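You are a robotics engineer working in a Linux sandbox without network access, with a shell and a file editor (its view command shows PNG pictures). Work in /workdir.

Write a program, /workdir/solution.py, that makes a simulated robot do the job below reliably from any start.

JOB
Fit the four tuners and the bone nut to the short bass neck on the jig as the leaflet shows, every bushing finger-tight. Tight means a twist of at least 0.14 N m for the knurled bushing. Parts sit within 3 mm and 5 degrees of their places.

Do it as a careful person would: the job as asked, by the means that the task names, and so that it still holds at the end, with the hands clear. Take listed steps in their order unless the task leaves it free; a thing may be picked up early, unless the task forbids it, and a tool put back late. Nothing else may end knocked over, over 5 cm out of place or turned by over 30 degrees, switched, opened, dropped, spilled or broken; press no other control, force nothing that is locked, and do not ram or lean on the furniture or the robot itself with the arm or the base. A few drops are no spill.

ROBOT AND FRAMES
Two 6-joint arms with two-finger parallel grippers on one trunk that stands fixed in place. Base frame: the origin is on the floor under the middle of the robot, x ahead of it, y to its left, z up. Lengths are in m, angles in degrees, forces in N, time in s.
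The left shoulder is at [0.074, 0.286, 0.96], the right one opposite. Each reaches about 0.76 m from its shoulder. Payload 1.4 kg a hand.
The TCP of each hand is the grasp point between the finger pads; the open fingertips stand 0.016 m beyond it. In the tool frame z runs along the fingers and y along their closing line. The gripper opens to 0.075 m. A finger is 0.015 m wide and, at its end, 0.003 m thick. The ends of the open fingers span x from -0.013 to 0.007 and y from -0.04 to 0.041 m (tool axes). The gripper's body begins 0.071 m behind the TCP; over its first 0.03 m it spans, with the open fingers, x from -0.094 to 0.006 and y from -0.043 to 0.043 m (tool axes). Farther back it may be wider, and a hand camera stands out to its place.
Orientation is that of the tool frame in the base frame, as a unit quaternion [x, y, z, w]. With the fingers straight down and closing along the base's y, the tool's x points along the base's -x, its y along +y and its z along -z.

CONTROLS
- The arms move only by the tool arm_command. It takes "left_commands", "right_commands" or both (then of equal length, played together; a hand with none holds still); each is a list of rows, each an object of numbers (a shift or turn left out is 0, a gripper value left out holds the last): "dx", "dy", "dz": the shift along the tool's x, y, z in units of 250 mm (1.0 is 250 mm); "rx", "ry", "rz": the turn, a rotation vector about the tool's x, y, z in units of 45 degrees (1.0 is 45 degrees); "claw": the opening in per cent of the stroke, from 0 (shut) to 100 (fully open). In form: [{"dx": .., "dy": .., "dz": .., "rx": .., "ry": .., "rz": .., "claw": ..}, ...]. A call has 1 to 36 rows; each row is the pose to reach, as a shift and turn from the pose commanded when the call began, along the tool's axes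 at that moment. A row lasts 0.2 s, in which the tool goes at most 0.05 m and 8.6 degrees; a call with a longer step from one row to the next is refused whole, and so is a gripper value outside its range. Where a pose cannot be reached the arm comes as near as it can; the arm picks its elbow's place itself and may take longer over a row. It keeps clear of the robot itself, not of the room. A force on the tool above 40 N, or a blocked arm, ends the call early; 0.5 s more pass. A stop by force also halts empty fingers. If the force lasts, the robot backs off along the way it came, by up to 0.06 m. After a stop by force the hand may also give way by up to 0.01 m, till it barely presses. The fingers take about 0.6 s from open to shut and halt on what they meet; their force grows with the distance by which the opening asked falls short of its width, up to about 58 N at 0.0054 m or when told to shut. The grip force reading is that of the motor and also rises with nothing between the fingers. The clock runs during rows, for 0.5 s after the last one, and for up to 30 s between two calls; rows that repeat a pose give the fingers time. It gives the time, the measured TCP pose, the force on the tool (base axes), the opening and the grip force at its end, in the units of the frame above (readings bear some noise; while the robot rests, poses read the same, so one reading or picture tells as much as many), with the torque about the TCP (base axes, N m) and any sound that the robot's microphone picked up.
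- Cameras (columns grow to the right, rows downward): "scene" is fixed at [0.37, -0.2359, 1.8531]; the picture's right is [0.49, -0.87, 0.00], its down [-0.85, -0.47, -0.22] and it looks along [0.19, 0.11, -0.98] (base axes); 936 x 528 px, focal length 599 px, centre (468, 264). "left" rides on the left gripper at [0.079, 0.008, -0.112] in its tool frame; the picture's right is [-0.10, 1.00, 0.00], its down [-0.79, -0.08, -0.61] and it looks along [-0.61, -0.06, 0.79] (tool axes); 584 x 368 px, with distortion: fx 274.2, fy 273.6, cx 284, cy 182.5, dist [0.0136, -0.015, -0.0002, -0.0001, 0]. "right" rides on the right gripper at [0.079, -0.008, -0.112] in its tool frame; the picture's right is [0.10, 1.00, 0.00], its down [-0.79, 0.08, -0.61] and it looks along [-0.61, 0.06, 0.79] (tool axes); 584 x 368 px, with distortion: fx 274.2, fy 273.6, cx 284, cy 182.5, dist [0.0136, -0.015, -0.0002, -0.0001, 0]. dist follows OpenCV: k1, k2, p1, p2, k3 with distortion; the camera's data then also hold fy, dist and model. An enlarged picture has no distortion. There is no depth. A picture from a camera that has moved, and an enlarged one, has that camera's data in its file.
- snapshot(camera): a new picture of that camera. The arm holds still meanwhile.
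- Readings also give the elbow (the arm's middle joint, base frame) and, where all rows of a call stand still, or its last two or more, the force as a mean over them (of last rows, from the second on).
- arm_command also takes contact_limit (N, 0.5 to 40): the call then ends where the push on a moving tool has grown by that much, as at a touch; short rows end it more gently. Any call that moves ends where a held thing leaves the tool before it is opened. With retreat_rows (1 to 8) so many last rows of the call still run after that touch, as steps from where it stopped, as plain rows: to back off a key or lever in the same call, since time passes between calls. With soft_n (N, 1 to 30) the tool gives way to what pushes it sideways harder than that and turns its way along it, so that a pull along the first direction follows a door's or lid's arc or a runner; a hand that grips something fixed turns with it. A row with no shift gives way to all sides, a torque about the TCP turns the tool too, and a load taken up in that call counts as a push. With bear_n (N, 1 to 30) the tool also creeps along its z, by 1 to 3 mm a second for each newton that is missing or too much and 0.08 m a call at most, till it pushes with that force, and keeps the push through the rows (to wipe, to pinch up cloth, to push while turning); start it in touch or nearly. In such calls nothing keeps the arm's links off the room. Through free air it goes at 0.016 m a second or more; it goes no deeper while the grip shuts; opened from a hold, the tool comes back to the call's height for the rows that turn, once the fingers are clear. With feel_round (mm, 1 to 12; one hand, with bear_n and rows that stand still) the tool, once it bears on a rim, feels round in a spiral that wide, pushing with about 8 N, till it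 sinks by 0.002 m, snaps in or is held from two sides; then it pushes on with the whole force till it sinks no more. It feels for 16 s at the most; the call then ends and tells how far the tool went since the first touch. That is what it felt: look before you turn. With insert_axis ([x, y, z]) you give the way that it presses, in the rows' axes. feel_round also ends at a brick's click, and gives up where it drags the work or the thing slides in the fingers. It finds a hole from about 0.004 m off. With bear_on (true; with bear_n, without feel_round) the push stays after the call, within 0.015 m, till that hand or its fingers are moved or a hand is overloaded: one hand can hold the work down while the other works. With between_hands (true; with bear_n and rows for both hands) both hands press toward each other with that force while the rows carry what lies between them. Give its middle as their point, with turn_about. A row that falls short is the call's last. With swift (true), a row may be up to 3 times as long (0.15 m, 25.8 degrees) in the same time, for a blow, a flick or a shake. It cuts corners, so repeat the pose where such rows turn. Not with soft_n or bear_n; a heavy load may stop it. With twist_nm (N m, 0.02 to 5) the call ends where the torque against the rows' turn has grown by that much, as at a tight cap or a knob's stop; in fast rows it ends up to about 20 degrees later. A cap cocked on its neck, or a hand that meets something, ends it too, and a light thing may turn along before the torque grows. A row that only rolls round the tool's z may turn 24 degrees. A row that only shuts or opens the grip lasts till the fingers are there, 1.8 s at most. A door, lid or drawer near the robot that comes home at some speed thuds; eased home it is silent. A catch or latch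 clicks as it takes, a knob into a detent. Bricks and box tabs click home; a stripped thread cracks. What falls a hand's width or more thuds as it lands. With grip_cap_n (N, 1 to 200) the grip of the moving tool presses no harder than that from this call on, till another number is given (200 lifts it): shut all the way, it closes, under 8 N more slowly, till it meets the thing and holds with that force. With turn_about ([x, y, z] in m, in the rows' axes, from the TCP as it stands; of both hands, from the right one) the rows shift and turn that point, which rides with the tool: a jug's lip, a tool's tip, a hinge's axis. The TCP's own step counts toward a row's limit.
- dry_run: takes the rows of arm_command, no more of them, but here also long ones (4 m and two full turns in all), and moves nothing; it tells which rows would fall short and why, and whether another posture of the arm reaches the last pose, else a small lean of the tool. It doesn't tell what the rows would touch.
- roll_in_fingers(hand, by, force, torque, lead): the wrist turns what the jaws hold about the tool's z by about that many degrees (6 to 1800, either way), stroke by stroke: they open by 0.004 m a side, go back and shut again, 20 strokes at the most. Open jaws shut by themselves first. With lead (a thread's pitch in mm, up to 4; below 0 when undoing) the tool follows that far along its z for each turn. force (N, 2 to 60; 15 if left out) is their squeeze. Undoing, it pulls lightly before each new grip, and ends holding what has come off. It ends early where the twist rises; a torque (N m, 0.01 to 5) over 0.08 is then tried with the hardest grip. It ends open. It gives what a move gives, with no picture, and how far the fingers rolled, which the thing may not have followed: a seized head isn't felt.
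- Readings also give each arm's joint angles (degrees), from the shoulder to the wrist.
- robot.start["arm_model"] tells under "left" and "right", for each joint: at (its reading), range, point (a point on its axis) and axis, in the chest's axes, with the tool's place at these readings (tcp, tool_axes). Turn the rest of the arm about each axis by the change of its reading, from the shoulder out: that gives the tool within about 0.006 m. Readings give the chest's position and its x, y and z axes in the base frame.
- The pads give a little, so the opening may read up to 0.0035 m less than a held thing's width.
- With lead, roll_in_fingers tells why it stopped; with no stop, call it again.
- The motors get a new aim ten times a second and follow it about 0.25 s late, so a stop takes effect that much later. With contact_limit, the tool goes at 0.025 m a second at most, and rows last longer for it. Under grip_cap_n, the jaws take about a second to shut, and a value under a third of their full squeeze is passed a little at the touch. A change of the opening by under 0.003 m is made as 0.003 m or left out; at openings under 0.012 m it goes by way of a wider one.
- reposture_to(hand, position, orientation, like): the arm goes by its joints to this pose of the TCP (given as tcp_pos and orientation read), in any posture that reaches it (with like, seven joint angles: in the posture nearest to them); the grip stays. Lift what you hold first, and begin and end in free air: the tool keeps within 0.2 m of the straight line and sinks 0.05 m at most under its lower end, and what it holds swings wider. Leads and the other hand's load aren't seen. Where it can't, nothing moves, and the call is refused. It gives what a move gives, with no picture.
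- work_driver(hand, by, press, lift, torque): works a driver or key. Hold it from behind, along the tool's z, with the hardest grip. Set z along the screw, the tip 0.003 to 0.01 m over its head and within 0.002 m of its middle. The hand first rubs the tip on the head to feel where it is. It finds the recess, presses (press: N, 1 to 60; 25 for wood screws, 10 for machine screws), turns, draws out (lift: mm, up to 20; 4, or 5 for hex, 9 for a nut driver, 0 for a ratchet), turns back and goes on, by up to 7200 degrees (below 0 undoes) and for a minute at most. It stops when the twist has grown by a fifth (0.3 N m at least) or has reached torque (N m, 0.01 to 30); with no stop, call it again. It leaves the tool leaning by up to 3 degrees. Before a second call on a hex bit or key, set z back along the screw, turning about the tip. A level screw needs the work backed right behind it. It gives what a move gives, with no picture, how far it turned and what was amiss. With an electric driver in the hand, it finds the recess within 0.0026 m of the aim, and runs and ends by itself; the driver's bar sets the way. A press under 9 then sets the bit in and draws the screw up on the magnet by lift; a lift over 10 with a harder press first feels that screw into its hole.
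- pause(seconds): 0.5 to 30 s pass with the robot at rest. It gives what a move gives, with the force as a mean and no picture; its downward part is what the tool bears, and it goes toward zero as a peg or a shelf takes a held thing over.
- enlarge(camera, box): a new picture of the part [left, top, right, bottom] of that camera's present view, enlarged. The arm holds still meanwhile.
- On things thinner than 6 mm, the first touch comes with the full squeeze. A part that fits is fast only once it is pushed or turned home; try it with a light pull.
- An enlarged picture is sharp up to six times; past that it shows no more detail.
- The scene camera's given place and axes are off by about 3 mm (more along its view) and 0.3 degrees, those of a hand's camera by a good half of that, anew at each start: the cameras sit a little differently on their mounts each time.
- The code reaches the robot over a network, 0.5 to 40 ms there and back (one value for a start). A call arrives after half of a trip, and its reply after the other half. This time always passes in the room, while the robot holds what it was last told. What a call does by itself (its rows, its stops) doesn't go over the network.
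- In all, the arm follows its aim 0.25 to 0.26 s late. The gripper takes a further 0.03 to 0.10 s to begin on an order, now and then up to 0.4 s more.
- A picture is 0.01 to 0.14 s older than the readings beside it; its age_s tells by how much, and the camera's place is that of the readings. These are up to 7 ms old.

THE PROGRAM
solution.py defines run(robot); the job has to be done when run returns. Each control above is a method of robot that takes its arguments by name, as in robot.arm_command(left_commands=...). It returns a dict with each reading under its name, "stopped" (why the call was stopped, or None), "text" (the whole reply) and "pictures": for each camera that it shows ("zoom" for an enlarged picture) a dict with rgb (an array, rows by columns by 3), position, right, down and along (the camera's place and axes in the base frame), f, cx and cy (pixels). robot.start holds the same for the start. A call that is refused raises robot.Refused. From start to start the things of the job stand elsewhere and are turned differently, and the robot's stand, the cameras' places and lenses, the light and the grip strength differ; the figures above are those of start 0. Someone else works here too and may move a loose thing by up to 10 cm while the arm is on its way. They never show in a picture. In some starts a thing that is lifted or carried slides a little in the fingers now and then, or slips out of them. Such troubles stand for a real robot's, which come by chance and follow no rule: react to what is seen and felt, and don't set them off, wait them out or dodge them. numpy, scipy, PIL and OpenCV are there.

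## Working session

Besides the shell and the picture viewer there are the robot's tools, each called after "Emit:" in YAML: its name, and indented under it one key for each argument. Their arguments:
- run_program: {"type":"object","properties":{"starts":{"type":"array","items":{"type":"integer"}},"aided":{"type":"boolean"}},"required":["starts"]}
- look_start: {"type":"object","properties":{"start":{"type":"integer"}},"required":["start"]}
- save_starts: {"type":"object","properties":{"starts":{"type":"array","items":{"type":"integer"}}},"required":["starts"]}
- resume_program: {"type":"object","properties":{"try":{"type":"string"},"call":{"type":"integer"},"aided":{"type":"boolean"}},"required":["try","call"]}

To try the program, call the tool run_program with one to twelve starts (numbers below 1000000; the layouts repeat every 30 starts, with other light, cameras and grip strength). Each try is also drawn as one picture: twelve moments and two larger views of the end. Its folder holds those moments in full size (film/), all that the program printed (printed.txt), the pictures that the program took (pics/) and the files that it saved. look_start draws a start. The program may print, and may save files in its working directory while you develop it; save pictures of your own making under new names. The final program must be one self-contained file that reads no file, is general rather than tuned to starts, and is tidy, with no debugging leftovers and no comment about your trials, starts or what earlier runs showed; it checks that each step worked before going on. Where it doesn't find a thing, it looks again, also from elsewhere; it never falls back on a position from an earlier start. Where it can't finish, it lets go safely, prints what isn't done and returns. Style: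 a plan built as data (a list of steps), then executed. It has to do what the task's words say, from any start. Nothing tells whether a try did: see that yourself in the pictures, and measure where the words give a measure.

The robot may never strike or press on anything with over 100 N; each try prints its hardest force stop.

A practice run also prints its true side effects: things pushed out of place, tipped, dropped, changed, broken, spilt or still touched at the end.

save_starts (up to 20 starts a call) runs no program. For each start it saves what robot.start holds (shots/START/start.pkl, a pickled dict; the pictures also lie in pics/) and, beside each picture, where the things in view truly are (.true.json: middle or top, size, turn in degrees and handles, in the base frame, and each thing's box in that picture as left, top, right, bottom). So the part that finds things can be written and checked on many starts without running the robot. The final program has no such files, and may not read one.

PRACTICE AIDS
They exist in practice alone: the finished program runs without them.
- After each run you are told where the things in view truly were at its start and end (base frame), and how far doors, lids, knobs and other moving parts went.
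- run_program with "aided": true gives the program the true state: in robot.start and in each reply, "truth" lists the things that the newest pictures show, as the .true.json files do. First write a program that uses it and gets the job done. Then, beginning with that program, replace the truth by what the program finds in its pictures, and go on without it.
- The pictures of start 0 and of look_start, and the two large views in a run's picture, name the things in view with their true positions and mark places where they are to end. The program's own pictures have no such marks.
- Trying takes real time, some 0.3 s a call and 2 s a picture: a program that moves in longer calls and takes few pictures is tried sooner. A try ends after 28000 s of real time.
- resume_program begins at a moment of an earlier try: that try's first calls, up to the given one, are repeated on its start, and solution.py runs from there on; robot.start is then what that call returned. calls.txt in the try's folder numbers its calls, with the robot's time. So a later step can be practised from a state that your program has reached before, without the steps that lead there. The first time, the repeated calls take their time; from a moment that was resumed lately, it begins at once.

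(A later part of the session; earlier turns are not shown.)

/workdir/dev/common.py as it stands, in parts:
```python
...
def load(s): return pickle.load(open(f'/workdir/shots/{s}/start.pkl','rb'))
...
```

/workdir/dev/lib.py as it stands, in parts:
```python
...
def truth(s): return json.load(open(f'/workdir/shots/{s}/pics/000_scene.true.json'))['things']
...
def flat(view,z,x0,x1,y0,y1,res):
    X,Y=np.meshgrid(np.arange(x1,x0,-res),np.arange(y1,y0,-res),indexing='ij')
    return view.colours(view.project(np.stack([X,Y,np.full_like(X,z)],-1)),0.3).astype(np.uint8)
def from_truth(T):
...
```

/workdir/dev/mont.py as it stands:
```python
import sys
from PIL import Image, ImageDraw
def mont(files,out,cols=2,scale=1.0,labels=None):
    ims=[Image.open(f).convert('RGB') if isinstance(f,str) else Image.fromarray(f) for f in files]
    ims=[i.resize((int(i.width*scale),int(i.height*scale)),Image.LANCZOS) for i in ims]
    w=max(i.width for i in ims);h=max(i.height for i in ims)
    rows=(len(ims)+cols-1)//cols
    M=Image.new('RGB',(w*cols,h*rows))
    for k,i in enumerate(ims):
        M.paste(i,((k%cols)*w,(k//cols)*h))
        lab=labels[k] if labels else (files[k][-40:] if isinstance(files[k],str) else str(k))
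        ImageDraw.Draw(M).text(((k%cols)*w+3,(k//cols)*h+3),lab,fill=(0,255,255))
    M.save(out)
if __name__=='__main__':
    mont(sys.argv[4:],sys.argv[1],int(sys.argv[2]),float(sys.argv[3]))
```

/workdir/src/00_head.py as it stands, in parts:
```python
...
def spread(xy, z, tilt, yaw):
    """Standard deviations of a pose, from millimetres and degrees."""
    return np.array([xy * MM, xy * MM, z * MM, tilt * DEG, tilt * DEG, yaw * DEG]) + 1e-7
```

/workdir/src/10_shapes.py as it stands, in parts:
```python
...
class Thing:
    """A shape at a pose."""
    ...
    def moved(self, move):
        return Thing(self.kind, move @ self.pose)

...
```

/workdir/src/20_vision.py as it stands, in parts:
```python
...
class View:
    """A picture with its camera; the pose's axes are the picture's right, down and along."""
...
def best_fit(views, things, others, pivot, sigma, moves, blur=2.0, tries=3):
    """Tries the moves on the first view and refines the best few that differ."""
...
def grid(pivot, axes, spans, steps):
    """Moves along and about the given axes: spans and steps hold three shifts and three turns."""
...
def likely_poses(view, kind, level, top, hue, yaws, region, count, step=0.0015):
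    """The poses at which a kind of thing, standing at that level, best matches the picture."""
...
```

Emit:
run_program:
  starts: [0,1,2,3,4,5,6,7,8,10,11,14]

```text
start 0: the program ran to its end; ended at 4 s after 11 calls; force stops 0; side effects: none; picture: runs/009_start0/film.png
truly, at the start (base frame, m): short bass neck middle [0.579, -0.139, 0.755], turned -90.0 degrees; bone nut middle [0.526, -0.572, 0.745], turned -102.0 degrees; bass tuner middle [0.454, 0.005, 0.766], turned 114.0 degrees; washer middle [0.49, -0.126, 0.756], turned -88.0 degrees; bass tuner middle [0.495, 0.109, 0.766], turned -177.0 degrees; washer middle [0.492, -0.174, 0.756], turned -88.0 degrees; bass tuner middle [0.509, 0.226, 0.766], turned 55.0 degrees; washer middle [0.494, -0.222, 0.756], turned -88.0 degrees; bass tuner middle [0.422, -0.12, 0.766], turned 171.0 degrees; washer middle [0.496, -0.27, 0.756], turned -88.0 degrees; knurled bushing middle [0.61, -0.56, 0.744], turned -7.0 degrees; knurled bushing middle [0.426, -0.438, 0.744], turned -102.0 degrees; knurled bushing middle [0.515, -0.404, 0.744], turned 174.0 degrees; knurled bushing middle [0.585, -0.491, 0.744], turned -39.0 degrees; washer rest middle [0.494, -0.226, 0.747], turned -88.0 degrees; valve middle [0.568, -0.695, 0.793], turned -90.0 degrees
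truly, at the end (base frame, m): short bass neck middle [0.579, -0.139, 0.755], turned -90.0 degrees; bone nut middle [0.526, -0.572, 0.745], turned -102.0 degrees; bass tuner middle [0.454, 0.005, 0.766], turned 114.0 degrees; washer middle [0.49, -0.126, 0.756], turned -88.0 degrees; bass tuner middle [0.495, 0.109, 0.766], turned -177.0 degrees; washer middle [0.492, -0.174, 0.756], turned -88.0 degrees; bass tuner middle [0.509, 0.226, 0.766], turned 55.0 degrees; washer middle [0.494, -0.222, 0.756], turned -88.0 degrees; bass tuner middle [0.422, -0.12, 0.766], turned 171.0 degrees; washer middle [0.496, -0.27, 0.756], turned -88.0 degrees; knurled bushing middle [0.61, -0.56, 0.744], turned -7.0 degrees; knurled bushing middle [0.426, -0.438, 0.744], turned -102.0 degrees; knurled bushing middle [0.515, -0.404, 0.744], turned 174.0 degrees; knurled bushing middle [0.585, -0.491, 0.744], turned -39.0 degrees
2.2 [-79.7, -19.4, 0.0, 114.3, 70.5, 90.3, 0.8] None
3.3 [-79.6, -20.1, 0.0, 114.2, 69.9, 90.4, -3.1] None

start 1: the program ran to its end; ended at 4 s after 11 calls; force stops 0; side effects: none; picture: runs/009_start1/film.png
truly, at the start (base frame, m): short bass neck middle [0.529, 0.241, 0.754], turned -92.0 degrees; bone nut middle [0.488, -0.161, 0.745], turned 88.0 degrees; bass tuner middle [0.425, 0.506, 0.766], turned 176.0 degrees; washer middle [0.435, 0.116, 0.756], turned -90.0 degrees; bass tuner middle [0.426, 0.393, 0.766], turned -111.0 degrees; washer middle [0.436, 0.068, 0.756], turned -90.0 degrees; bass tuner middle [0.42, 0.318, 0.766], turned -69.0 degrees; washer middle [0.436, 0.02, 0.756], turned -90.0 degrees; bass tuner middle [0.416, 0.21, 0.766], turned 90.0 degrees; washer middle [0.436, -0.028, 0.756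], turned -90.0 degrees; knurled bushing middle [0.407, -0.254, 0.744], turned 35.0 degrees; knurled bushing middle [0.504, -0.098, 0.744], turned -122.0 degrees; knurled bushing middle [0.375, -0.091, 0.744], turned 75.0 degrees; knurled bushing middle [0.642, -0.244, 0.744], turned 43.0 degrees; washer rest middle [0.436, 0.016, 0.747], turned -90.0 degrees; valve middle [0.518, -0.445, 0.793], turned -90.0 degrees
truly, at the end (base frame, m): short bass neck middle [0.529, 0.241, 0.754], turned -92.0 degrees; bone nut middle [0.488, -0.161, 0.745], turned 88.0 degrees; bass tuner middle [0.425, 0.506, 0.766], turned 176.0 degrees; washer middle [0.435, 0.116, 0.756], turned -90.0 degrees; bass tuner middle [0.426, 0.393, 0.766], turned -111.0 degrees; washer middle [0.436, 0.068, 0.756], turned -90.0 degrees; bass tuner middle [0.42, 0.318, 0.766], turned -69.0 degrees; washer middle [0.436, 0.02, 0.756], turned -90.0 degrees; bass tuner middle [0.416, 0.21, 0.766], turned 90.0 degrees; washer middle [0.436, -0.028, 0.756], turned -90.0 degrees; knurled bushing middle [0.407, -0.254, 0.744], turned 35.0 degrees; knurled bushing middle [0.504, -0.098, 0.744], turned -122.0 degrees; knurled bushing middle [0.375, -0.091, 0.744], turned 75.0 degrees; knurled bushing middle [0.642, -0.244, 0.744], turned 43.0 degrees
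1.8 [-79.7, -19.4, 0.0, 114.3, 69.9, 91.1, 0.7] None
3.8 [-79.8, -19.6, 0.0, 114.4, 70.7, 90.3, 0.7] None

start 2: the program ran to its end; ended at 4 s after 11 calls; force stops 0; side effects: none; picture: runs/009_start2/film.png
truly, at the start (base frame, m): short bass neck middle [0.534, 0.123, 0.755], turned -89.0 degrees; bone nut middle [0.6, -0.05, 0.745], turned -180.0 degrees; bass tuner middle [0.473, 0.485, 0.766], turned -54.0 degrees; washer middle [0.414, 0.114, 0.756], turned -90.0 degrees; bass tuner middle [0.405, 0.31, 0.766], turned -96.0 degrees; washer middle [0.414, 0.066, 0.756], turned -90.0 degrees; bass tuner middle [0.397, 0.424, 0.766], turned 1.0 degrees; washer middle [0.414, 0.018, 0.756], turned -90.0 degrees; bass tuner middle [0.4, 0.224, 0.766], turned 32.0 degrees; washer middle [0.415, -0.03, 0.756], turned -90.0 degrees; knurled bushing middle [0.576, -0.315, 0.744], turned -23.0 degrees; knurled bushing middle [0.496, -0.332, 0.744], turned 77.0 degrees; knurled bushing middle [0.559, -0.259, 0.744], turned -2.0 degrees; knurled bushing middle [0.414, -0.182, 0.744], turned 65.0 degrees; valve middle [0.518, -0.495, 0.793], turned -90.0 degrees; washer rest middle [0.414, 0.014, 0.747], turned -90.0 degrees
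truly, at the end (base frame, m): short bass neck middle [0.534, 0.123, 0.755], turned -89.0 degrees; bone nut middle [0.6, -0.05, 0.745], turned -180.0 degrees; bass tuner middle [0.473, 0.485, 0.766], turned -54.0 degrees; washer middle [0.414, 0.114, 0.756], turned -90.0 degrees; bass tuner middle [0.405, 0.31, 0.766], turned -96.0 degrees; washer middle [0.414, 0.066, 0.756], turned -90.0 degrees; bass tuner middle [0.397, 0.424, 0.766], turned 1.0 degrees; washer middle [0.414, 0.018, 0.756], turned -90.0 degrees; bass tuner middle [0.4, 0.224, 0.766], turned 32.0 degrees; washer middle [0.415, -0.03, 0.756], turned -90.0 degrees; knurled bushing middle [0.576, -0.315, 0.744], turned -23.0 degrees; knurled bushing middle [0.496, -0.332, 0.744], turned 77.0 degrees; knurled bushing middle [0.559, -0.259, 0.744], turned -2.0 degrees; knurled bushing middle [0.414, -0.182, 0.744], turned 65.0 degrees
1.8 [-79.9, -19.7, 0.0, 114.3, 70.9, 90.8, 0.7] None
3.1 [-79.9, -19.6, 0.0, 114.3, 71.3, 90.2, -1.5] None

start 3: the program ran to its end; ended at 4 s after 11 calls; force stops 0; side effects: none; picture: runs/009_start3/film.png
truly, at the start (base frame, m): short bass neck middle [0.486, 0.145, 0.755], turned -89.0 degrees; bone nut middle [0.534, -0.233, 0.745], turned -115.0 degrees; bass tuner middle [0.45, 0.533, 0.766], turned -88.0 degrees; washer middle [0.396, 0.119, 0.756], turned -91.0 degrees; bass tuner middle [0.379, 0.414, 0.766], turned -98.0 degrees; washer middle [0.395, 0.071, 0.756], turned -91.0 degrees; bass tuner middle [0.357, 0.351, 0.766], turned -81.0 degrees; washer middle [0.395, 0.023, 0.756], turned -91.0 degrees; bass tuner middle [0.38, 0.229, 0.766], turned -90.0 degrees; washer middle [0.394, -0.025, 0.756], turned -91.0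 degrees; knurled bushing middle [0.327, -0.041, 0.744], turned 102.0 degrees; knurled bushing middle [0.354, -0.174, 0.744], turned -150.0 degrees; knurled bushing middle [0.416, -0.195, 0.744], turned -103.0 degrees; knurled bushing middle [0.541, -0.297, 0.744], turned -40.0 degrees; valve middle [0.468, -0.445, 0.793], turned -90.0 degrees; valve holder middle [0.468, -0.445, 0.751], turned -90.0 degrees
truly, at the end (base frame, m): short bass neck middle [0.486, 0.145, 0.755], turned -89.0 degrees; bone nut middle [0.534, -0.233, 0.745], turned -115.0 degrees; bass tuner middle [0.45, 0.533, 0.766], turned -88.0 degrees; washer middle [0.396, 0.119, 0.756], turned -91.0 degrees; bass tuner middle [0.379, 0.414, 0.766], turned -98.0 degrees; washer middle [0.395, 0.071, 0.756], turned -91.0 degrees; bass tuner middle [0.357, 0.351, 0.766], turned -81.0 degrees; washer middle [0.395, 0.023, 0.756], turned -91.0 degrees; bass tuner middle [0.38, 0.229, 0.766], turned -90.0 degrees; washer middle [0.394, -0.025, 0.756], turned -91.0 degrees; knurled bushing middle [0.327, -0.041, 0.744], turned 102.0 degrees; knurled bushing middle [0.354, -0.174, 0.744], turned -150.0 degrees; knurled bushing middle [0.416, -0.195, 0.744], turned -103.0 degrees; knurled bushing middle [0.541, -0.297, 0.744], turned -40.0 degrees; valve middle [0.468, -0.445, 0.793], turned -90.0 degrees; thumb nut middle [0.508, -0.603, 0.895], turned -90.0 degrees
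1.9 [-79.9, -19.4, 0.0, 114.3, 70.8, 90.7, 0.8] None
3.3 [-79.8, -19.7, 0.0, 114.3, 69.7, 90.7, -1.4] None

start 4: the program ran to its end; ended at 4 s after 11 calls; force stops 0; side effects: none; picture: runs/009_start4/film.png
truly, at the start (base frame, m): short bass neck middle [0.57, 0.182, 0.754], turned -89.0 degrees; bone nut middle [0.494, 0.219, 0.745], turned -71.0 degrees; bass tuner middle [0.534, 0.543, 0.766], turned -85.0 degrees; washer middle [0.442, 0.152, 0.756], turned -102.0 degrees; bass tuner middle [0.44, 0.391, 0.766], turned 84.0 degrees; washer middle [0.432, 0.105, 0.756], turned -102.0 degrees; bass tuner middle [0.43, 0.542, 0.766], turned -60.0 degrees; washer middle [0.423, 0.058, 0.756], turned -102.0 degrees; bass tuner middle [0.409, 0.256, 0.766], turned -168.0 degrees; washer middle [0.413, 0.011, 0.756], turned -102.0 degrees; knurled bushing middle [0.535, -0.224, 0.744], turned -17.0 degrees; knurled bushing middle [0.584, -0.182, 0.744], turned 131.0 degrees; knurled bushing middle [0.513, -0.355, 0.744], turned -90.0 degrees; knurled bushing middle [0.447, -0.145, 0.744], turned -5.0 degrees; washer rest middle [0.422, 0.054, 0.747], turned -102.0 degrees
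truly, at the end (base frame, m): short bass neck middle [0.57, 0.182, 0.754], turned -89.0 degrees; bone nut middle [0.494, 0.219, 0.745], turned -71.0 degrees; bass tuner middle [0.534, 0.543, 0.766], turned -85.0 degrees; washer middle [0.442, 0.152, 0.756], turned -102.0 degrees; bass tuner middle [0.44, 0.391, 0.766], turned 84.0 degrees; washer middle [0.432, 0.105, 0.756], turned -102.0 degrees; bass tuner middle [0.43, 0.542, 0.766], turned -60.0 degrees; washer middle [0.423, 0.058, 0.756], turned -102.0 degrees; bass tuner middle [0.409, 0.256, 0.766], turned -168.0 degrees; washer middle [0.413, 0.011, 0.756], turned -102.0 degrees; knurled bushing middle [0.535, -0.224, 0.744], turned -17.0 degrees; knurled bushing middle [0.584, -0.182, 0.744], turned 131.0 degrees; knurled bushing middle [0.513, -0.355, 0.744], turned -90.0 degrees; knurled bushing middle [0.447, -0.145, 0.744], turned -5.0 degrees
1.8 [-79.9, -19.6, 0.0, 113.9, 70.3, 90.2, 0.3] None
4.0 [-79.7, -19.5, 0.0, 114.4, 70.6, 91.0, 1.1] None

start 5: the program ran to its end; ended at 3 s after 11 calls; force stops 0; side effects: none; picture: runs/009_start5/film.png
truly, at the start (base frame, m): short bass neck middle [0.526, 0.149, 0.755], turned -92.0 degrees; bone nut middle [0.425, -0.296, 0.745], turned -32.0 degrees; bass tuner middle [0.504, 0.544, 0.766], turned -15.0 degrees; washer middle [0.442, 0.158, 0.756], turned -94.0 degrees; bass tuner middle [0.413, 0.381, 0.766], turned -129.0 degrees; washer middle [0.439, 0.11, 0.756], turned -94.0 degrees; bass tuner middle [0.407, 0.29, 0.766], turned 167.0 degrees; washer middle [0.436, 0.062, 0.756], turned -94.0 degrees; bass tuner middle [0.372, 0.168, 0.766], turned 177.0 degrees; washer middle [0.433, 0.014, 0.756],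 turned -94.0 degrees; knurled bushing middle [0.392, -0.178, 0.744], turned -109.0 degrees; knurled bushing middle [0.424, -0.11, 0.744], turned -160.0 degrees; knurled bushing middle [0.548, -0.281, 0.744], turned -33.0 degrees; knurled bushing middle [0.66, -0.245, 0.744], turned -131.0 degrees; valve middle [0.518, -0.445, 0.793], turned -90.0 degrees; washer rest middle [0.436, 0.058, 0.747], turned -94.0 degrees
truly, at the end (base frame, m): short bass neck middle [0.526, 0.149, 0.755], turned -92.0 degrees; bone nut middle [0.425, -0.296, 0.745], turned -32.0 degrees; bass tuner middle [0.504, 0.544, 0.766], turned -15.0 degrees; washer middle [0.442, 0.158, 0.756], turned -94.0 degrees; bass tuner middle [0.413, 0.381, 0.766], turned -129.0 degrees; washer middle [0.439, 0.11, 0.756], turned -94.0 degrees; bass tuner middle [0.407, 0.29, 0.766], turned 167.0 degrees; washer middle [0.436, 0.062, 0.756], turned -94.0 degrees; bass tuner middle [0.372, 0.168, 0.766], turned 177.0 degrees; washer middle [0.433, 0.014, 0.756], turned -94.0 degrees; knurled bushing middle [0.392, -0.178, 0.744], turned -109.0 degrees; knurled bushing middle [0.424, -0.11, 0.744], turned -160.0 degrees; knurled bushing middle [0.548, -0.281, 0.744], turned -33.0 degrees; knurled bushing middle [0.66, -0.245, 0.744], turned -131.0 degrees
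1.8 [-80.0, -19.1, 0.0, 114.1, 70.6, 90.7, 0.6] None
3.1 [-79.6, -19.7, 0.0, 114.2, 70.1, 90.2, -1.4] None

start 6: the program ran to its end; ended at 3 s after 11 calls; force stops 0; side effects: none; picture: runs/009_start6/film.png
truly, at the start (base frame, m): short bass neck middle [0.592, 0.145, 0.755], turned -93.0 degrees; bone nut middle [0.454, -0.192, 0.745], turned -130.0 degrees; bass tuner middle [0.479, 0.485, 0.766], turned 66.0 degrees; washer middle [0.5, 0.064, 0.756], turned -92.0 degrees; bass tuner middle [0.473, 0.155, 0.766], turned 86.0 degrees; washer middle [0.499, 0.016, 0.756], turned -92.0 degrees; bass tuner middle [0.467, 0.328, 0.766], turned 11.0 degrees; washer middle [0.497, -0.032, 0.756], turned -92.0 degrees; bass tuner middle [0.475, 0.23, 0.766], turned 72.0 degrees; washer middle [0.496, -0.08, 0.756], turned -92.0 degrees; knurled bushing middle [0.643, -0.269, 0.744], turned 72.0 degrees; knurled bushing middle [0.502, -0.205, 0.744], turned -109.0 degrees; knurled bushing middle [0.51, -0.27, 0.744], turned -140.0 degrees; knurled bushing middle [0.552, -0.234, 0.744], turned 179.0 degrees; valve middle [0.568, -0.495, 0.793], turned -90.0 degrees; washer rest middle [0.497, -0.036, 0.747], turned -92.0 degrees
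truly, at the end (base frame, m): short bass neck middle [0.592, 0.145, 0.755], turned -93.0 degrees; bone nut middle [0.454, -0.192, 0.745], turned -130.0 degrees; bass tuner middle [0.479, 0.485, 0.766], turned 66.0 degrees; washer middle [0.5, 0.064, 0.756], turned -92.0 degrees; bass tuner middle [0.473, 0.155, 0.766], turned 86.0 degrees; washer middle [0.499, 0.016, 0.756], turned -92.0 degrees; bass tuner middle [0.467, 0.328, 0.766], turned 11.0 degrees; washer middle [0.497, -0.032, 0.756], turned -92.0 degrees; bass tuner middle [0.475, 0.23, 0.766], turned 72.0 degrees; washer middle [0.496, -0.08, 0.756], turned -92.0 degrees; knurled bushing middle [0.643, -0.269, 0.744], turned 72.0 degrees; knurled bushing middle [0.502, -0.205, 0.744], turned -109.0 degrees; knurled bushing middle [0.51, -0.27, 0.744], turned -140.0 degrees; knurled bushing middle [0.552, -0.234, 0.744], turned 179.0 degrees
1.9 [-79.9, -19.5, 0.0, 114.3, 70.3, 90.1, 0.7] None
3.1 [-79.8, -19.6, 0.0, 114.4, 70.1, 90.4, -1.7] None

start 7: the program ran to its end; ended at 4 s after 11 calls; force stops 0; side effects: none; picture: runs/009_start7/film.png
truly, at the start (base frame, m): short bass neck middle [0.484, 0.124, 0.755], turned -90.0 degrees; bone nut middle [0.42, 0.057, 0.745], turned 159.0 degrees; bass tuner middle [0.422, 0.477, 0.766], turned -70.0 degrees; washer middle [0.383, 0.09, 0.756], turned -90.0 degrees; bass tuner middle [0.37, 0.375, 0.766], turned -66.0 degrees; washer middle [0.383, 0.042, 0.756], turned -90.0 degrees; bass tuner middle [0.374, 0.266, 0.766], turned -35.0 degrees; washer middle [0.383, -0.006, 0.756], turned -90.0 degrees; bass tuner middle [0.382, 0.179, 0.766], turned -97.0 degrees; washer middle [0.383, -0.054, 0.756], turned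 -90.0 degrees; knurled bushing middle [0.33, -0.012, 0.744], turned -38.0 degrees; knurled bushing middle [0.473, -0.277, 0.744], turned -128.0 degrees; knurled bushing middle [0.516, -0.221, 0.744], turned 147.0 degrees; knurled bushing middle [0.401, -0.19, 0.744], turned -110.0 degrees; washer rest middle [0.383, -0.01, 0.747], turned -90.0 degrees
truly, at the end (base frame, m): short bass neck middle [0.484, 0.124, 0.755], turned -90.0 degrees; bone nut middle [0.42, 0.057, 0.745], turned 159.0 degrees; bass tuner middle [0.422, 0.477, 0.766], turned -70.0 degrees; washer middle [0.383, 0.09, 0.756], turned -90.0 degrees; bass tuner middle [0.37, 0.375, 0.766], turned -66.0 degrees; washer middle [0.383, 0.042, 0.756], turned -90.0 degrees; bass tuner middle [0.374, 0.266, 0.766], turned -35.0 degrees; washer middle [0.383, -0.006, 0.756], turned -90.0 degrees; bass tuner middle [0.382, 0.179, 0.766], turned -97.0 degrees; washer middle [0.383, -0.054, 0.756], turned -90.0 degrees; knurled bushing middle [0.33, -0.012, 0.744], turned -38.0 degrees; knurled bushing middle [0.473, -0.277, 0.744], turned -128.0 degrees; knurled bushing middle [0.516, -0.221, 0.744], turned 147.0 degrees; knurled bushing middle [0.401, -0.19, 0.744], turned -110.0 degrees; valve middle [0.468, -0.495, 0.793], turned -90.0 degrees
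1.9 [-79.8, -19.3, 0.0, 114.0, 70.3, 90.4, 0.7] None
3.9 [-79.9, -19.6, 0.0, 114.2, 70.7, 90.6, 0.9] None

start 8: the program ran to its end; ended at 4 s after 11 calls; force stops 0; side effects: none; picture: runs/009_start8/film.png
truly, at the start (base frame, m): short bass neck middle [0.588, 0.102, 0.755], turned -90.0 degrees; bone nut middle [0.561, -0.253, 0.745], turned -69.0 degrees; bass tuner middle [0.55, 0.497, 0.766], turned -119.0 degrees; washer middle [0.507, 0.106, 0.756], turned -95.0 degrees; bass tuner middle [0.46, 0.212, 0.766], turned -142.0 degrees; washer middle [0.503, 0.058, 0.756], turned -95.0 degrees; bass tuner middle [0.433, 0.458, 0.766], turned 131.0 degrees; washer middle [0.499, 0.01, 0.756], turned -95.0 degrees; bass tuner middle [0.525, 0.209, 0.766], turned 1.0 degrees; washer middle [0.495, -0.038, 0.756], turned -95.0 degrees; knurled bushing middle [0.505, -0.164, 0.744], turned -55.0 degrees; knurled bushing middle [0.425, 0.034, 0.744], turned -169.0 degrees; knurled bushing middle [0.54, -0.356, 0.744], turned -58.0 degrees; knurled bushing middle [0.43, -0.177, 0.744], turned 160.0 degrees; washer rest middle [0.499, 0.006, 0.747], turned -95.0 degrees
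truly, at the end (base frame, m): short bass neck middle [0.588, 0.102, 0.755], turned -90.0 degrees; bone nut middle [0.561, -0.253, 0.745], turned -69.0 degrees; bass tuner middle [0.55, 0.497, 0.766], turned -119.0 degrees; washer middle [0.507, 0.106, 0.756], turned -95.0 degrees; bass tuner middle [0.46, 0.212, 0.766], turned -142.0 degrees; washer middle [0.503, 0.058, 0.756], turned -95.0 degrees; bass tuner middle [0.433, 0.458, 0.766], turned 131.0 degrees; washer middle [0.499, 0.01, 0.756], turned -95.0 degrees; bass tuner middle [0.525, 0.209, 0.766], turned 1.0 degrees; washer middle [0.495, -0.038, 0.756], turned -95.0 degrees; knurled bushing middle [0.505, -0.164, 0.744], turned -55.0 degrees; knurled bushing middle [0.425, 0.034, 0.744], turned -169.0 degrees; knurled bushing middle [0.54, -0.356, 0.744], turned -58.0 degrees; knurled bushing middle [0.43, -0.177, 0.744], turned 160.0 degrees
1.2 [-79.7, -20.0, 0.0, 114.4, 71.2, 90.2, -2.4] None
3.2 [-79.9, -19.5, 0.0, 114.3, 70.5, 90.8, 1.0] None

start 10: the program ran to its end; ended at 4 s after 11 calls; force stops 0; side effects: none; picture: runs/009_start10/film.png
truly, at the start (base frame, m): short bass neck middle [0.547, 0.143, 0.755], turned -91.0 degrees; bone nut middle [0.398, -0.126, 0.745], turned -76.0 degrees; bass tuner middle [0.392, 0.199, 0.766], turned -83.0 degrees; washer middle [0.47, 0.192, 0.756], turned -91.0 degrees; bass tuner middle [0.395, 0.326, 0.766], turned -109.0 degrees; washer middle [0.469, 0.144, 0.756], turned -91.0 degrees; bass tuner middle [0.555, 0.544, 0.766], turned 102.0 degrees; washer middle [0.469, 0.096, 0.756], turned -91.0 degrees; bass tuner middle [0.45, 0.259, 0.766], turned -107.0 degrees; washer middle [0.468, 0.048, 0.756],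 turned -91.0 degrees; knurled bushing middle [0.432, -0.299, 0.744], turned -39.0 degrees; knurled bushing middle [0.412, 0.073, 0.744], turned -143.0 degrees; knurled bushing middle [0.447, -0.18, 0.744], turned -39.0 degrees; knurled bushing middle [0.639, -0.316, 0.744], turned -113.0 degrees; washer rest middle [0.469, 0.092, 0.747], turned -91.0 degrees
truly, at the end (base frame, m): short bass neck middle [0.547, 0.143, 0.755], turned -91.0 degrees; bone nut middle [0.398, -0.126, 0.745], turned -76.0 degrees; bass tuner middle [0.392, 0.199, 0.766], turned -83.0 degrees; washer middle [0.47, 0.192, 0.756], turned -91.0 degrees; bass tuner middle [0.395, 0.326, 0.766], turned -109.0 degrees; washer middle [0.469, 0.144, 0.756], turned -91.0 degrees; bass tuner middle [0.555, 0.544, 0.766], turned 102.0 degrees; washer middle [0.469, 0.096, 0.756], turned -91.0 degrees; bass tuner middle [0.45, 0.259, 0.766], turned -107.0 degrees; washer middle [0.468, 0.048, 0.756], turned -91.0 degrees; knurled bushing middle [0.432, -0.299, 0.744], turned -39.0 degrees; knurled bushing middle [0.412, 0.073, 0.744], turned -143.0 degrees; knurled bushing middle [0.447, -0.18, 0.744], turned -39.0 degrees; knurled bushing middle [0.639, -0.316, 0.744], turned -113.0 degrees
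1.7 [-79.9, -19.6, 0.0, 114.3, 70.0, 90.5, 0.6] None
3.9 [-79.9, -19.4, 0.0, 114.1, 70.7, 90.7, 0.9] None

start 11: the program ran to its end; ended at 4 s after 11 calls; force stops 0; side effects: none; picture: runs/009_start11/film.png
truly, at the start (base frame, m): short bass neck middle [0.594, 0.093, 0.755], turned -87.0 degrees; bone nut middle [0.427, 0.047, 0.745], turned 143.0 degrees; bass tuner middle [0.48, 0.396, 0.766], turned 155.0 degrees; washer middle [0.482, 0.038, 0.756], turned -89.0 degrees; bass tuner middle [0.47, 0.291, 0.766], turned -105.0 degrees; washer middle [0.483, -0.01, 0.756], turned -89.0 degrees; bass tuner middle [0.441, 0.213, 0.766], turned -45.0 degrees; washer middle [0.483, -0.058, 0.756], turned -89.0 degrees; bass tuner middle [0.468, 0.117, 0.766], turned 134.0 degrees; washer middle [0.484, -0.106, 0.756], turned -89.0 degrees; knurled bushing middle [0.542, -0.281, 0.744], turned 121.0 degrees; knurled bushing middle [0.579, -0.401, 0.744], turned 74.0 degrees; knurled bushing middle [0.491, -0.285, 0.744], turned -57.0 degrees; knurled bushing middle [0.437, -0.274, 0.744], turned -129.0 degrees; washer rest middle [0.483, -0.062, 0.747], turned -89.0 degrees; valve middle [0.568, -0.545, 0.793], turned -90.0 degrees
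truly, at the end (base frame, m): short bass neck middle [0.594, 0.093, 0.755], turned -87.0 degrees; bone nut middle [0.427, 0.047, 0.745], turned 143.0 degrees; bass tuner middle [0.48, 0.396, 0.766], turned 155.0 degrees; washer middle [0.482, 0.038, 0.756], turned -89.0 degrees; bass tuner middle [0.47, 0.291, 0.766], turned -105.0 degrees; washer middle [0.483, -0.01, 0.756], turned -89.0 degrees; bass tuner middle [0.441, 0.213, 0.766], turned -45.0 degrees; washer middle [0.483, -0.058, 0.756], turned -89.0 degrees; bass tuner middle [0.468, 0.117, 0.766], turned 134.0 degrees; washer middle [0.484, -0.106, 0.756], turned -89.0 degrees; knurled bushing middle [0.542, -0.281, 0.744], turned 121.0 degrees; knurled bushing middle [0.579, -0.401, 0.744], turned 74.0 degrees; knurled bushing middle [0.491, -0.285, 0.744], turned -57.0 degrees; knurled bushing middle [0.437, -0.274, 0.744], turned -129.0 degrees
2.0 [-79.7, -19.3, 0.0, 114.0, 70.7, 90.9, 0.9] None
3.3 [-79.9, -19.7, 0.0, 114.2, 70.0, 90.0, -2.1] None

start 14: the program ran to its end; ended at 4 s after 11 calls; force stops 0; side effects: none; picture: runs/009_start14/film.png
truly, at the start (base frame, m): short bass neck middle [0.548, 0.134, 0.755], turned -89.0 degrees; bone nut middle [0.371, -0.074, 0.745], turned 118.0 degrees; bass tuner middle [0.424, 0.435, 0.766], turned -54.0 degrees; washer middle [0.429, 0.102, 0.756], turned -88.0 degrees; bass tuner middle [0.44, 0.353, 0.766], turned -111.0 degrees; washer middle [0.431, 0.054, 0.756], turned -88.0 degrees; bass tuner middle [0.415, 0.295, 0.766], turned -94.0 degrees; washer middle [0.432, 0.006, 0.756], turned -88.0 degrees; bass tuner middle [0.407, 0.186, 0.766], turned 140.0 degrees; washer middle [0.434, -0.041, 0.756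], turned -88.0 degrees; knurled bushing middle [0.523, -0.315, 0.744], turned 120.0 degrees; knurled bushing middle [0.38, -0.321, 0.744], turned -125.0 degrees; knurled bushing middle [0.424, -0.227, 0.744], turned 64.0 degrees; knurled bushing middle [0.481, -0.163, 0.744], turned 74.0 degrees; washer rest middle [0.433, 0.003, 0.747], turned -88.0 degrees
truly, at the end (base frame, m): short bass neck middle [0.548, 0.134, 0.755], turned -89.0 degrees; bone nut middle [0.371, -0.074, 0.745], turned 118.0 degrees; bass tuner middle [0.424, 0.435, 0.766], turned -54.0 degrees; washer middle [0.429, 0.102, 0.756], turned -88.0 degrees; bass tuner middle [0.44, 0.353, 0.766], turned -111.0 degrees; washer middle [0.431, 0.054, 0.756], turned -88.0 degrees; bass tuner middle [0.415, 0.295, 0.766], turned -94.0 degrees; washer middle [0.432, 0.006, 0.756], turned -88.0 degrees; bass tuner middle [0.407, 0.186, 0.766], turned 140.0 degrees; washer middle [0.434, -0.041, 0.756], turned -88.0 degrees; knurled bushing middle [0.523, -0.315, 0.744], turned 120.0 degrees; knurled bushing middle [0.38, -0.321, 0.744], turned -125.0 degrees; knurled bushing middle [0.424, -0.227, 0.744], turned 64.0 degrees; knurled bushing middle [0.481, -0.163, 0.744], turned 74.0 degrees
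1.9 [-79.9, -19.6, 0.0, 114.4, 70.8, 90.9, 0.7] None
4.0 [-79.7, -19.4, 0.0, 114.2, 70.7, 90.7, 1.2] None
```

```bash
cd /workdir && cat > dev/t15.py <<'E'
from lib import *
def mosaic(T):
    rgb=np.vstack([np.hstack([T[3*i+j]['rgb'] for j in range(3)]) for i in range(3)])
    return View(dict(T[0],rgb=rgb))
LOOKS={"jig":(RIM,(-.9,-.4,0),range(-12,13,3),2,1),
 "neck":(26,(.8,.55,.2),range(-42,43,3),3,1),
 "rest":(6,(.6,.6,.4),range(-45,46,3),3,1),
 "tuner":(12,(-.3,.2,.9),range(0,360,10),8,4),
 "nut":(NUT_HIGH,(0,.4,.9),range(0,180,10),5,1),
 "bushing":(BUSHING_HIGH,(.6,.3,-.75),[0],8,4),
 "washer":(2,(.8,.5,.3),[0],8,4)}
REG=((0.28,-0.68),(0.80,0.66))
if __name__=='__main__':
  for s in map(int,sys.argv[1:]):
    T=pickle.load(open(f'../runs/009_start{s}/tiles.pkl','rb'));v=mosaic(T)
    if s==0: print([(t['cx'],t['cy'],t['f']) for t in T[:5]])
    TR=from_truth(truth(s));W=[];print('start',s)
    for kind,(top,hue,yaws,cnt,n) in LOOKS.items():
        t0=time.time()
        C=likely_poses(v,kind,RIDGE*(kind=='washer'),top,hue,yaws,REG,cnt);t1=time.time();out=[];new=[]
        for pose,sc in C:
            t=Thing(kind,pose);st=(1.5*DEG if kind in('jig','neck','rest') else 6*DEG)*(len(yaws)>1)
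            f=best_fit([v],[t],W+[GROUND],t.place,spread(5,0,0,5*(len(yaws)>1)),grid(t.place,np.eye(3),[.003,.003,0,0,0,st],[.001,.001,0,0,0,st/3+1e-9]),1.5,2)
            t=t.moved(f.move);d=min([np.linalg.norm(t.place-o.place) for o in TR if o.kind==kind]+[9])
            out.append('%s%.2f/%.2f'%('*' if d<0.012 else ' ',sc,f.quality));new.append((f.quality,t))
        W+=[t for q,t in sorted(new,key=lambda a:-a[0])[:n]]
        print('  %-8s'%kind,' '.join(out),'%.1f+%.1fs'%(t1-t0,time.time()-t1),W[-1].place if kind=='jig' else '')
E
cd dev && (python t15.py 0 1 2 > /tmp/o1 & python t15.py 3 4 14 > /tmp/o2; wait; cat /tmp/o1 /tmp/o2)
```

```text
[(1404.0, 792.0, 1797.8), (468.0, 792.0, 1797.8), (-468.0, 792.0, 1797.8), (1404.0, 264.0, 1797.8), (468.0, 264.0, 1797.8)]
start 0
  jig       0.52/0.47  0.43/0.66 0.5+0.3s [0.71 0.12 0.74]
  neck     *0.92/0.96  0.45/0.05  0.45/0.09 1.0+0.6s 
  rest      0.80/0.20 *0.76/0.83  0.75/0.11 1.0+0.2s 
  tuner    *0.96/0.71 *0.88/0.75 *0.87/0.74 *0.79/0.73  0.65/0.28  0.55/0.36  0.54/0.28  0.54/0.33 0.8+0.5s 
  nut      *0.89/0.75  0.80/0.64  0.79/0.63  0.79/0.60  0.79/0.59 0.4+0.2s 
  bushing  *0.95/0.98 *0.95/0.95 *0.93/0.98 *0.92/0.97  0.55/0.17  0.49/0.00  0.40/0.14  0.38/0.00 0.1+0.2s 
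  washer    0.65/0.30 *0.64/0.74 *0.64/0.73 *0.63/0.73 *0.61/0.72  0.56/0.43  0.55/0.16  0.55/0.34 0.1+0.3s 
start 1
  jig       0.44/0.79  0.42/0.35 0.5+0.3s [0.66 0.41 0.74]
  neck     *0.93/0.95  0.52/0.08  0.51/0.09 1.0+0.5s 
start 3
  jig       0.47/0.83  0.42/0.65 0.5+0.3s [0.61 0.41 0.74]
  neck     *0.96/0.97  0.45/0.28  0.45/0.15 1.0+0.5s 
  rest      0.84/0.13 *0.84/0.95  0.78/0.85 1.0+0.2s 
  tuner    *0.92/0.79 *0.91/0.78 *0.88/0.82 *0.82/0.81  0.57/0.32  0.56/0.28  0.53/0.26  0.49/0.33 0.8+0.5s 
  nut       0.78/0.44  0.77/0.42  0.77/0.43  0.77/0.38  0.76/0.41 0.4+0.2s 
  bushing  *0.97/0.99 *0.97/0.96 *0.95/0.98 *0.93/0.99  0.54/0.00  0.49/0.00  0.41/0.00  0.39/0.00 0.1+0.1s 
  washer    0.62/0.45  0.62/0.50 *0.60/0.69 *0.58/0.46 *0.58/0.48  0.58/0.48 *0.58/0.52  0.54/0.51 0.1+0.4s 
start 4
  jig       0.50/0.39  0.43/0.26 0.5+0.3s [0.67 0.41 0.74]
  neck     *0.94/0.69  0.47/0.29  0.47/0.30 1.1+0.6s 
  rest     *0.78/0.93  0.75/0.82  0.74/0.87 1.0+0.2s 
  tuner    *0.87/0.72 *0.78/0.74 *0.77/0.76 *0.65/0.78  0.56/0.31  0.47/0.24  0.46/0.27  0.45/0.17 0.7+0.4s 
  nut      *0.83/0.84  0.77/0.43  0.74/0.44  0.74/0.00  0.74/0.41 0.4+0.1s 
  bushing  *0.94/0.98 *0.86/0.98 *0.85/0.98 *0.83/0.98  0.54/0.00  0.45/0.16  0.39/0.52  0.38/0.00 0.1+0.2s 
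  washer    0.67/0.55  0.63/0.49  0.59/0.40  0.59/0.48  0.57/0.36 *0.55/0.42 *0.54/0.40 *0.54/0.43 0.1+0.3s 
start 14
  jig       0.48/0.38  0.47/0.26 0.4+0.3s [0.66 0.37 0.74]
  neck     *0.94/0.90  0.50/0.27  0.48/0.27 1.0+0.6s 
  rest     *0.99/0.76  0.94/0.69  0.79/0.63 0.9+0.2s 
  tuner    *0.79/0.75 *0.78/0.78 *0.75/0.66 *0.74/0.69  0.57/0.24  0.50/0.27  0.50/0.24  0.48/0.22 0.7+0.5s 
  nut      *1.01/0.72  0.88/0.52  0.88/0.00  0.85/0.00  0.85/0.61 0.4+0.1s 
  bushing  *0.73/0.85 *0.69/0.81 *0.66/0.85 *0.60/0.83  0.57/0.00  0.45/0.19  0.43/0.49  0.39/0.00 0.1+0.2s 
  washer    0.81/0.56  0.79/0.53  0.79/0.56  0.76/0.56 *0.64/0.68 *0.60/0.60 *0.58/0.66 *0.58/0.60 0.1+0.3s Traceback (most recent call last):
  File "/workdir/dev/t15.py", line 23, in <module>
    f=best_fit([v],[t],W+[GROUND],t.place,spread(5,0,0,5*(len(yaws)>1)),grid(t.place,np.eye(3),[.003,.003,0,0,0,st],[.001,.001,0,0,0,st/3+1e-9]),1.5,2)
  File "/workdir/src/20_vision.py", line 205, in best_fit
    return max(fits, key=lambda fit: fit.quality * min(1, fit.count / max(f.count for f in fits) / 0.7))
  File "/workdir/src/20_vision.py", line 205, in <lambda>
    return max(fits, key=lambda fit: fit.quality * min(1, fit.count / max(f.count for f in fits) / 0.7))
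                                                          ~~~~~~~~~~^~~~~~~~~~~~~~~~~~~~~~~~~~~~
ZeroDivisionError: division by zero
```

```bash
cd /workdir/dev && cat > t16.py <<'E'
from t15 import *
ims=[]
for s in (3,14,0,4):
    v=mosaic(pickle.load(open(f'../runs/009_start{s}/tiles.pkl','rb')))
    im=flat(v,0.75,0.22,0.82,-0.72,0.68,0.0015).copy()
    for kind,col in(('nut',(255,0,255)),('washer',(0,255,255)),('jig',(0,255,0))):
        top,hue,yaws,cnt,n=LOOKS[kind]
        for pose,sc in likely_poses(v,kind,RIDGE*(kind=='washer'),top,hue,yaws,REG,cnt):
            cv2.circle(im,(int((0.68-pose[1,3])/.0015),int((0.82-pose[0,3])/.0015)),11,col,1)
    ims.append(im)
mont(ims,'/tmp/m1.png',2)
E
python t16.py
```

```text
(no output)
```

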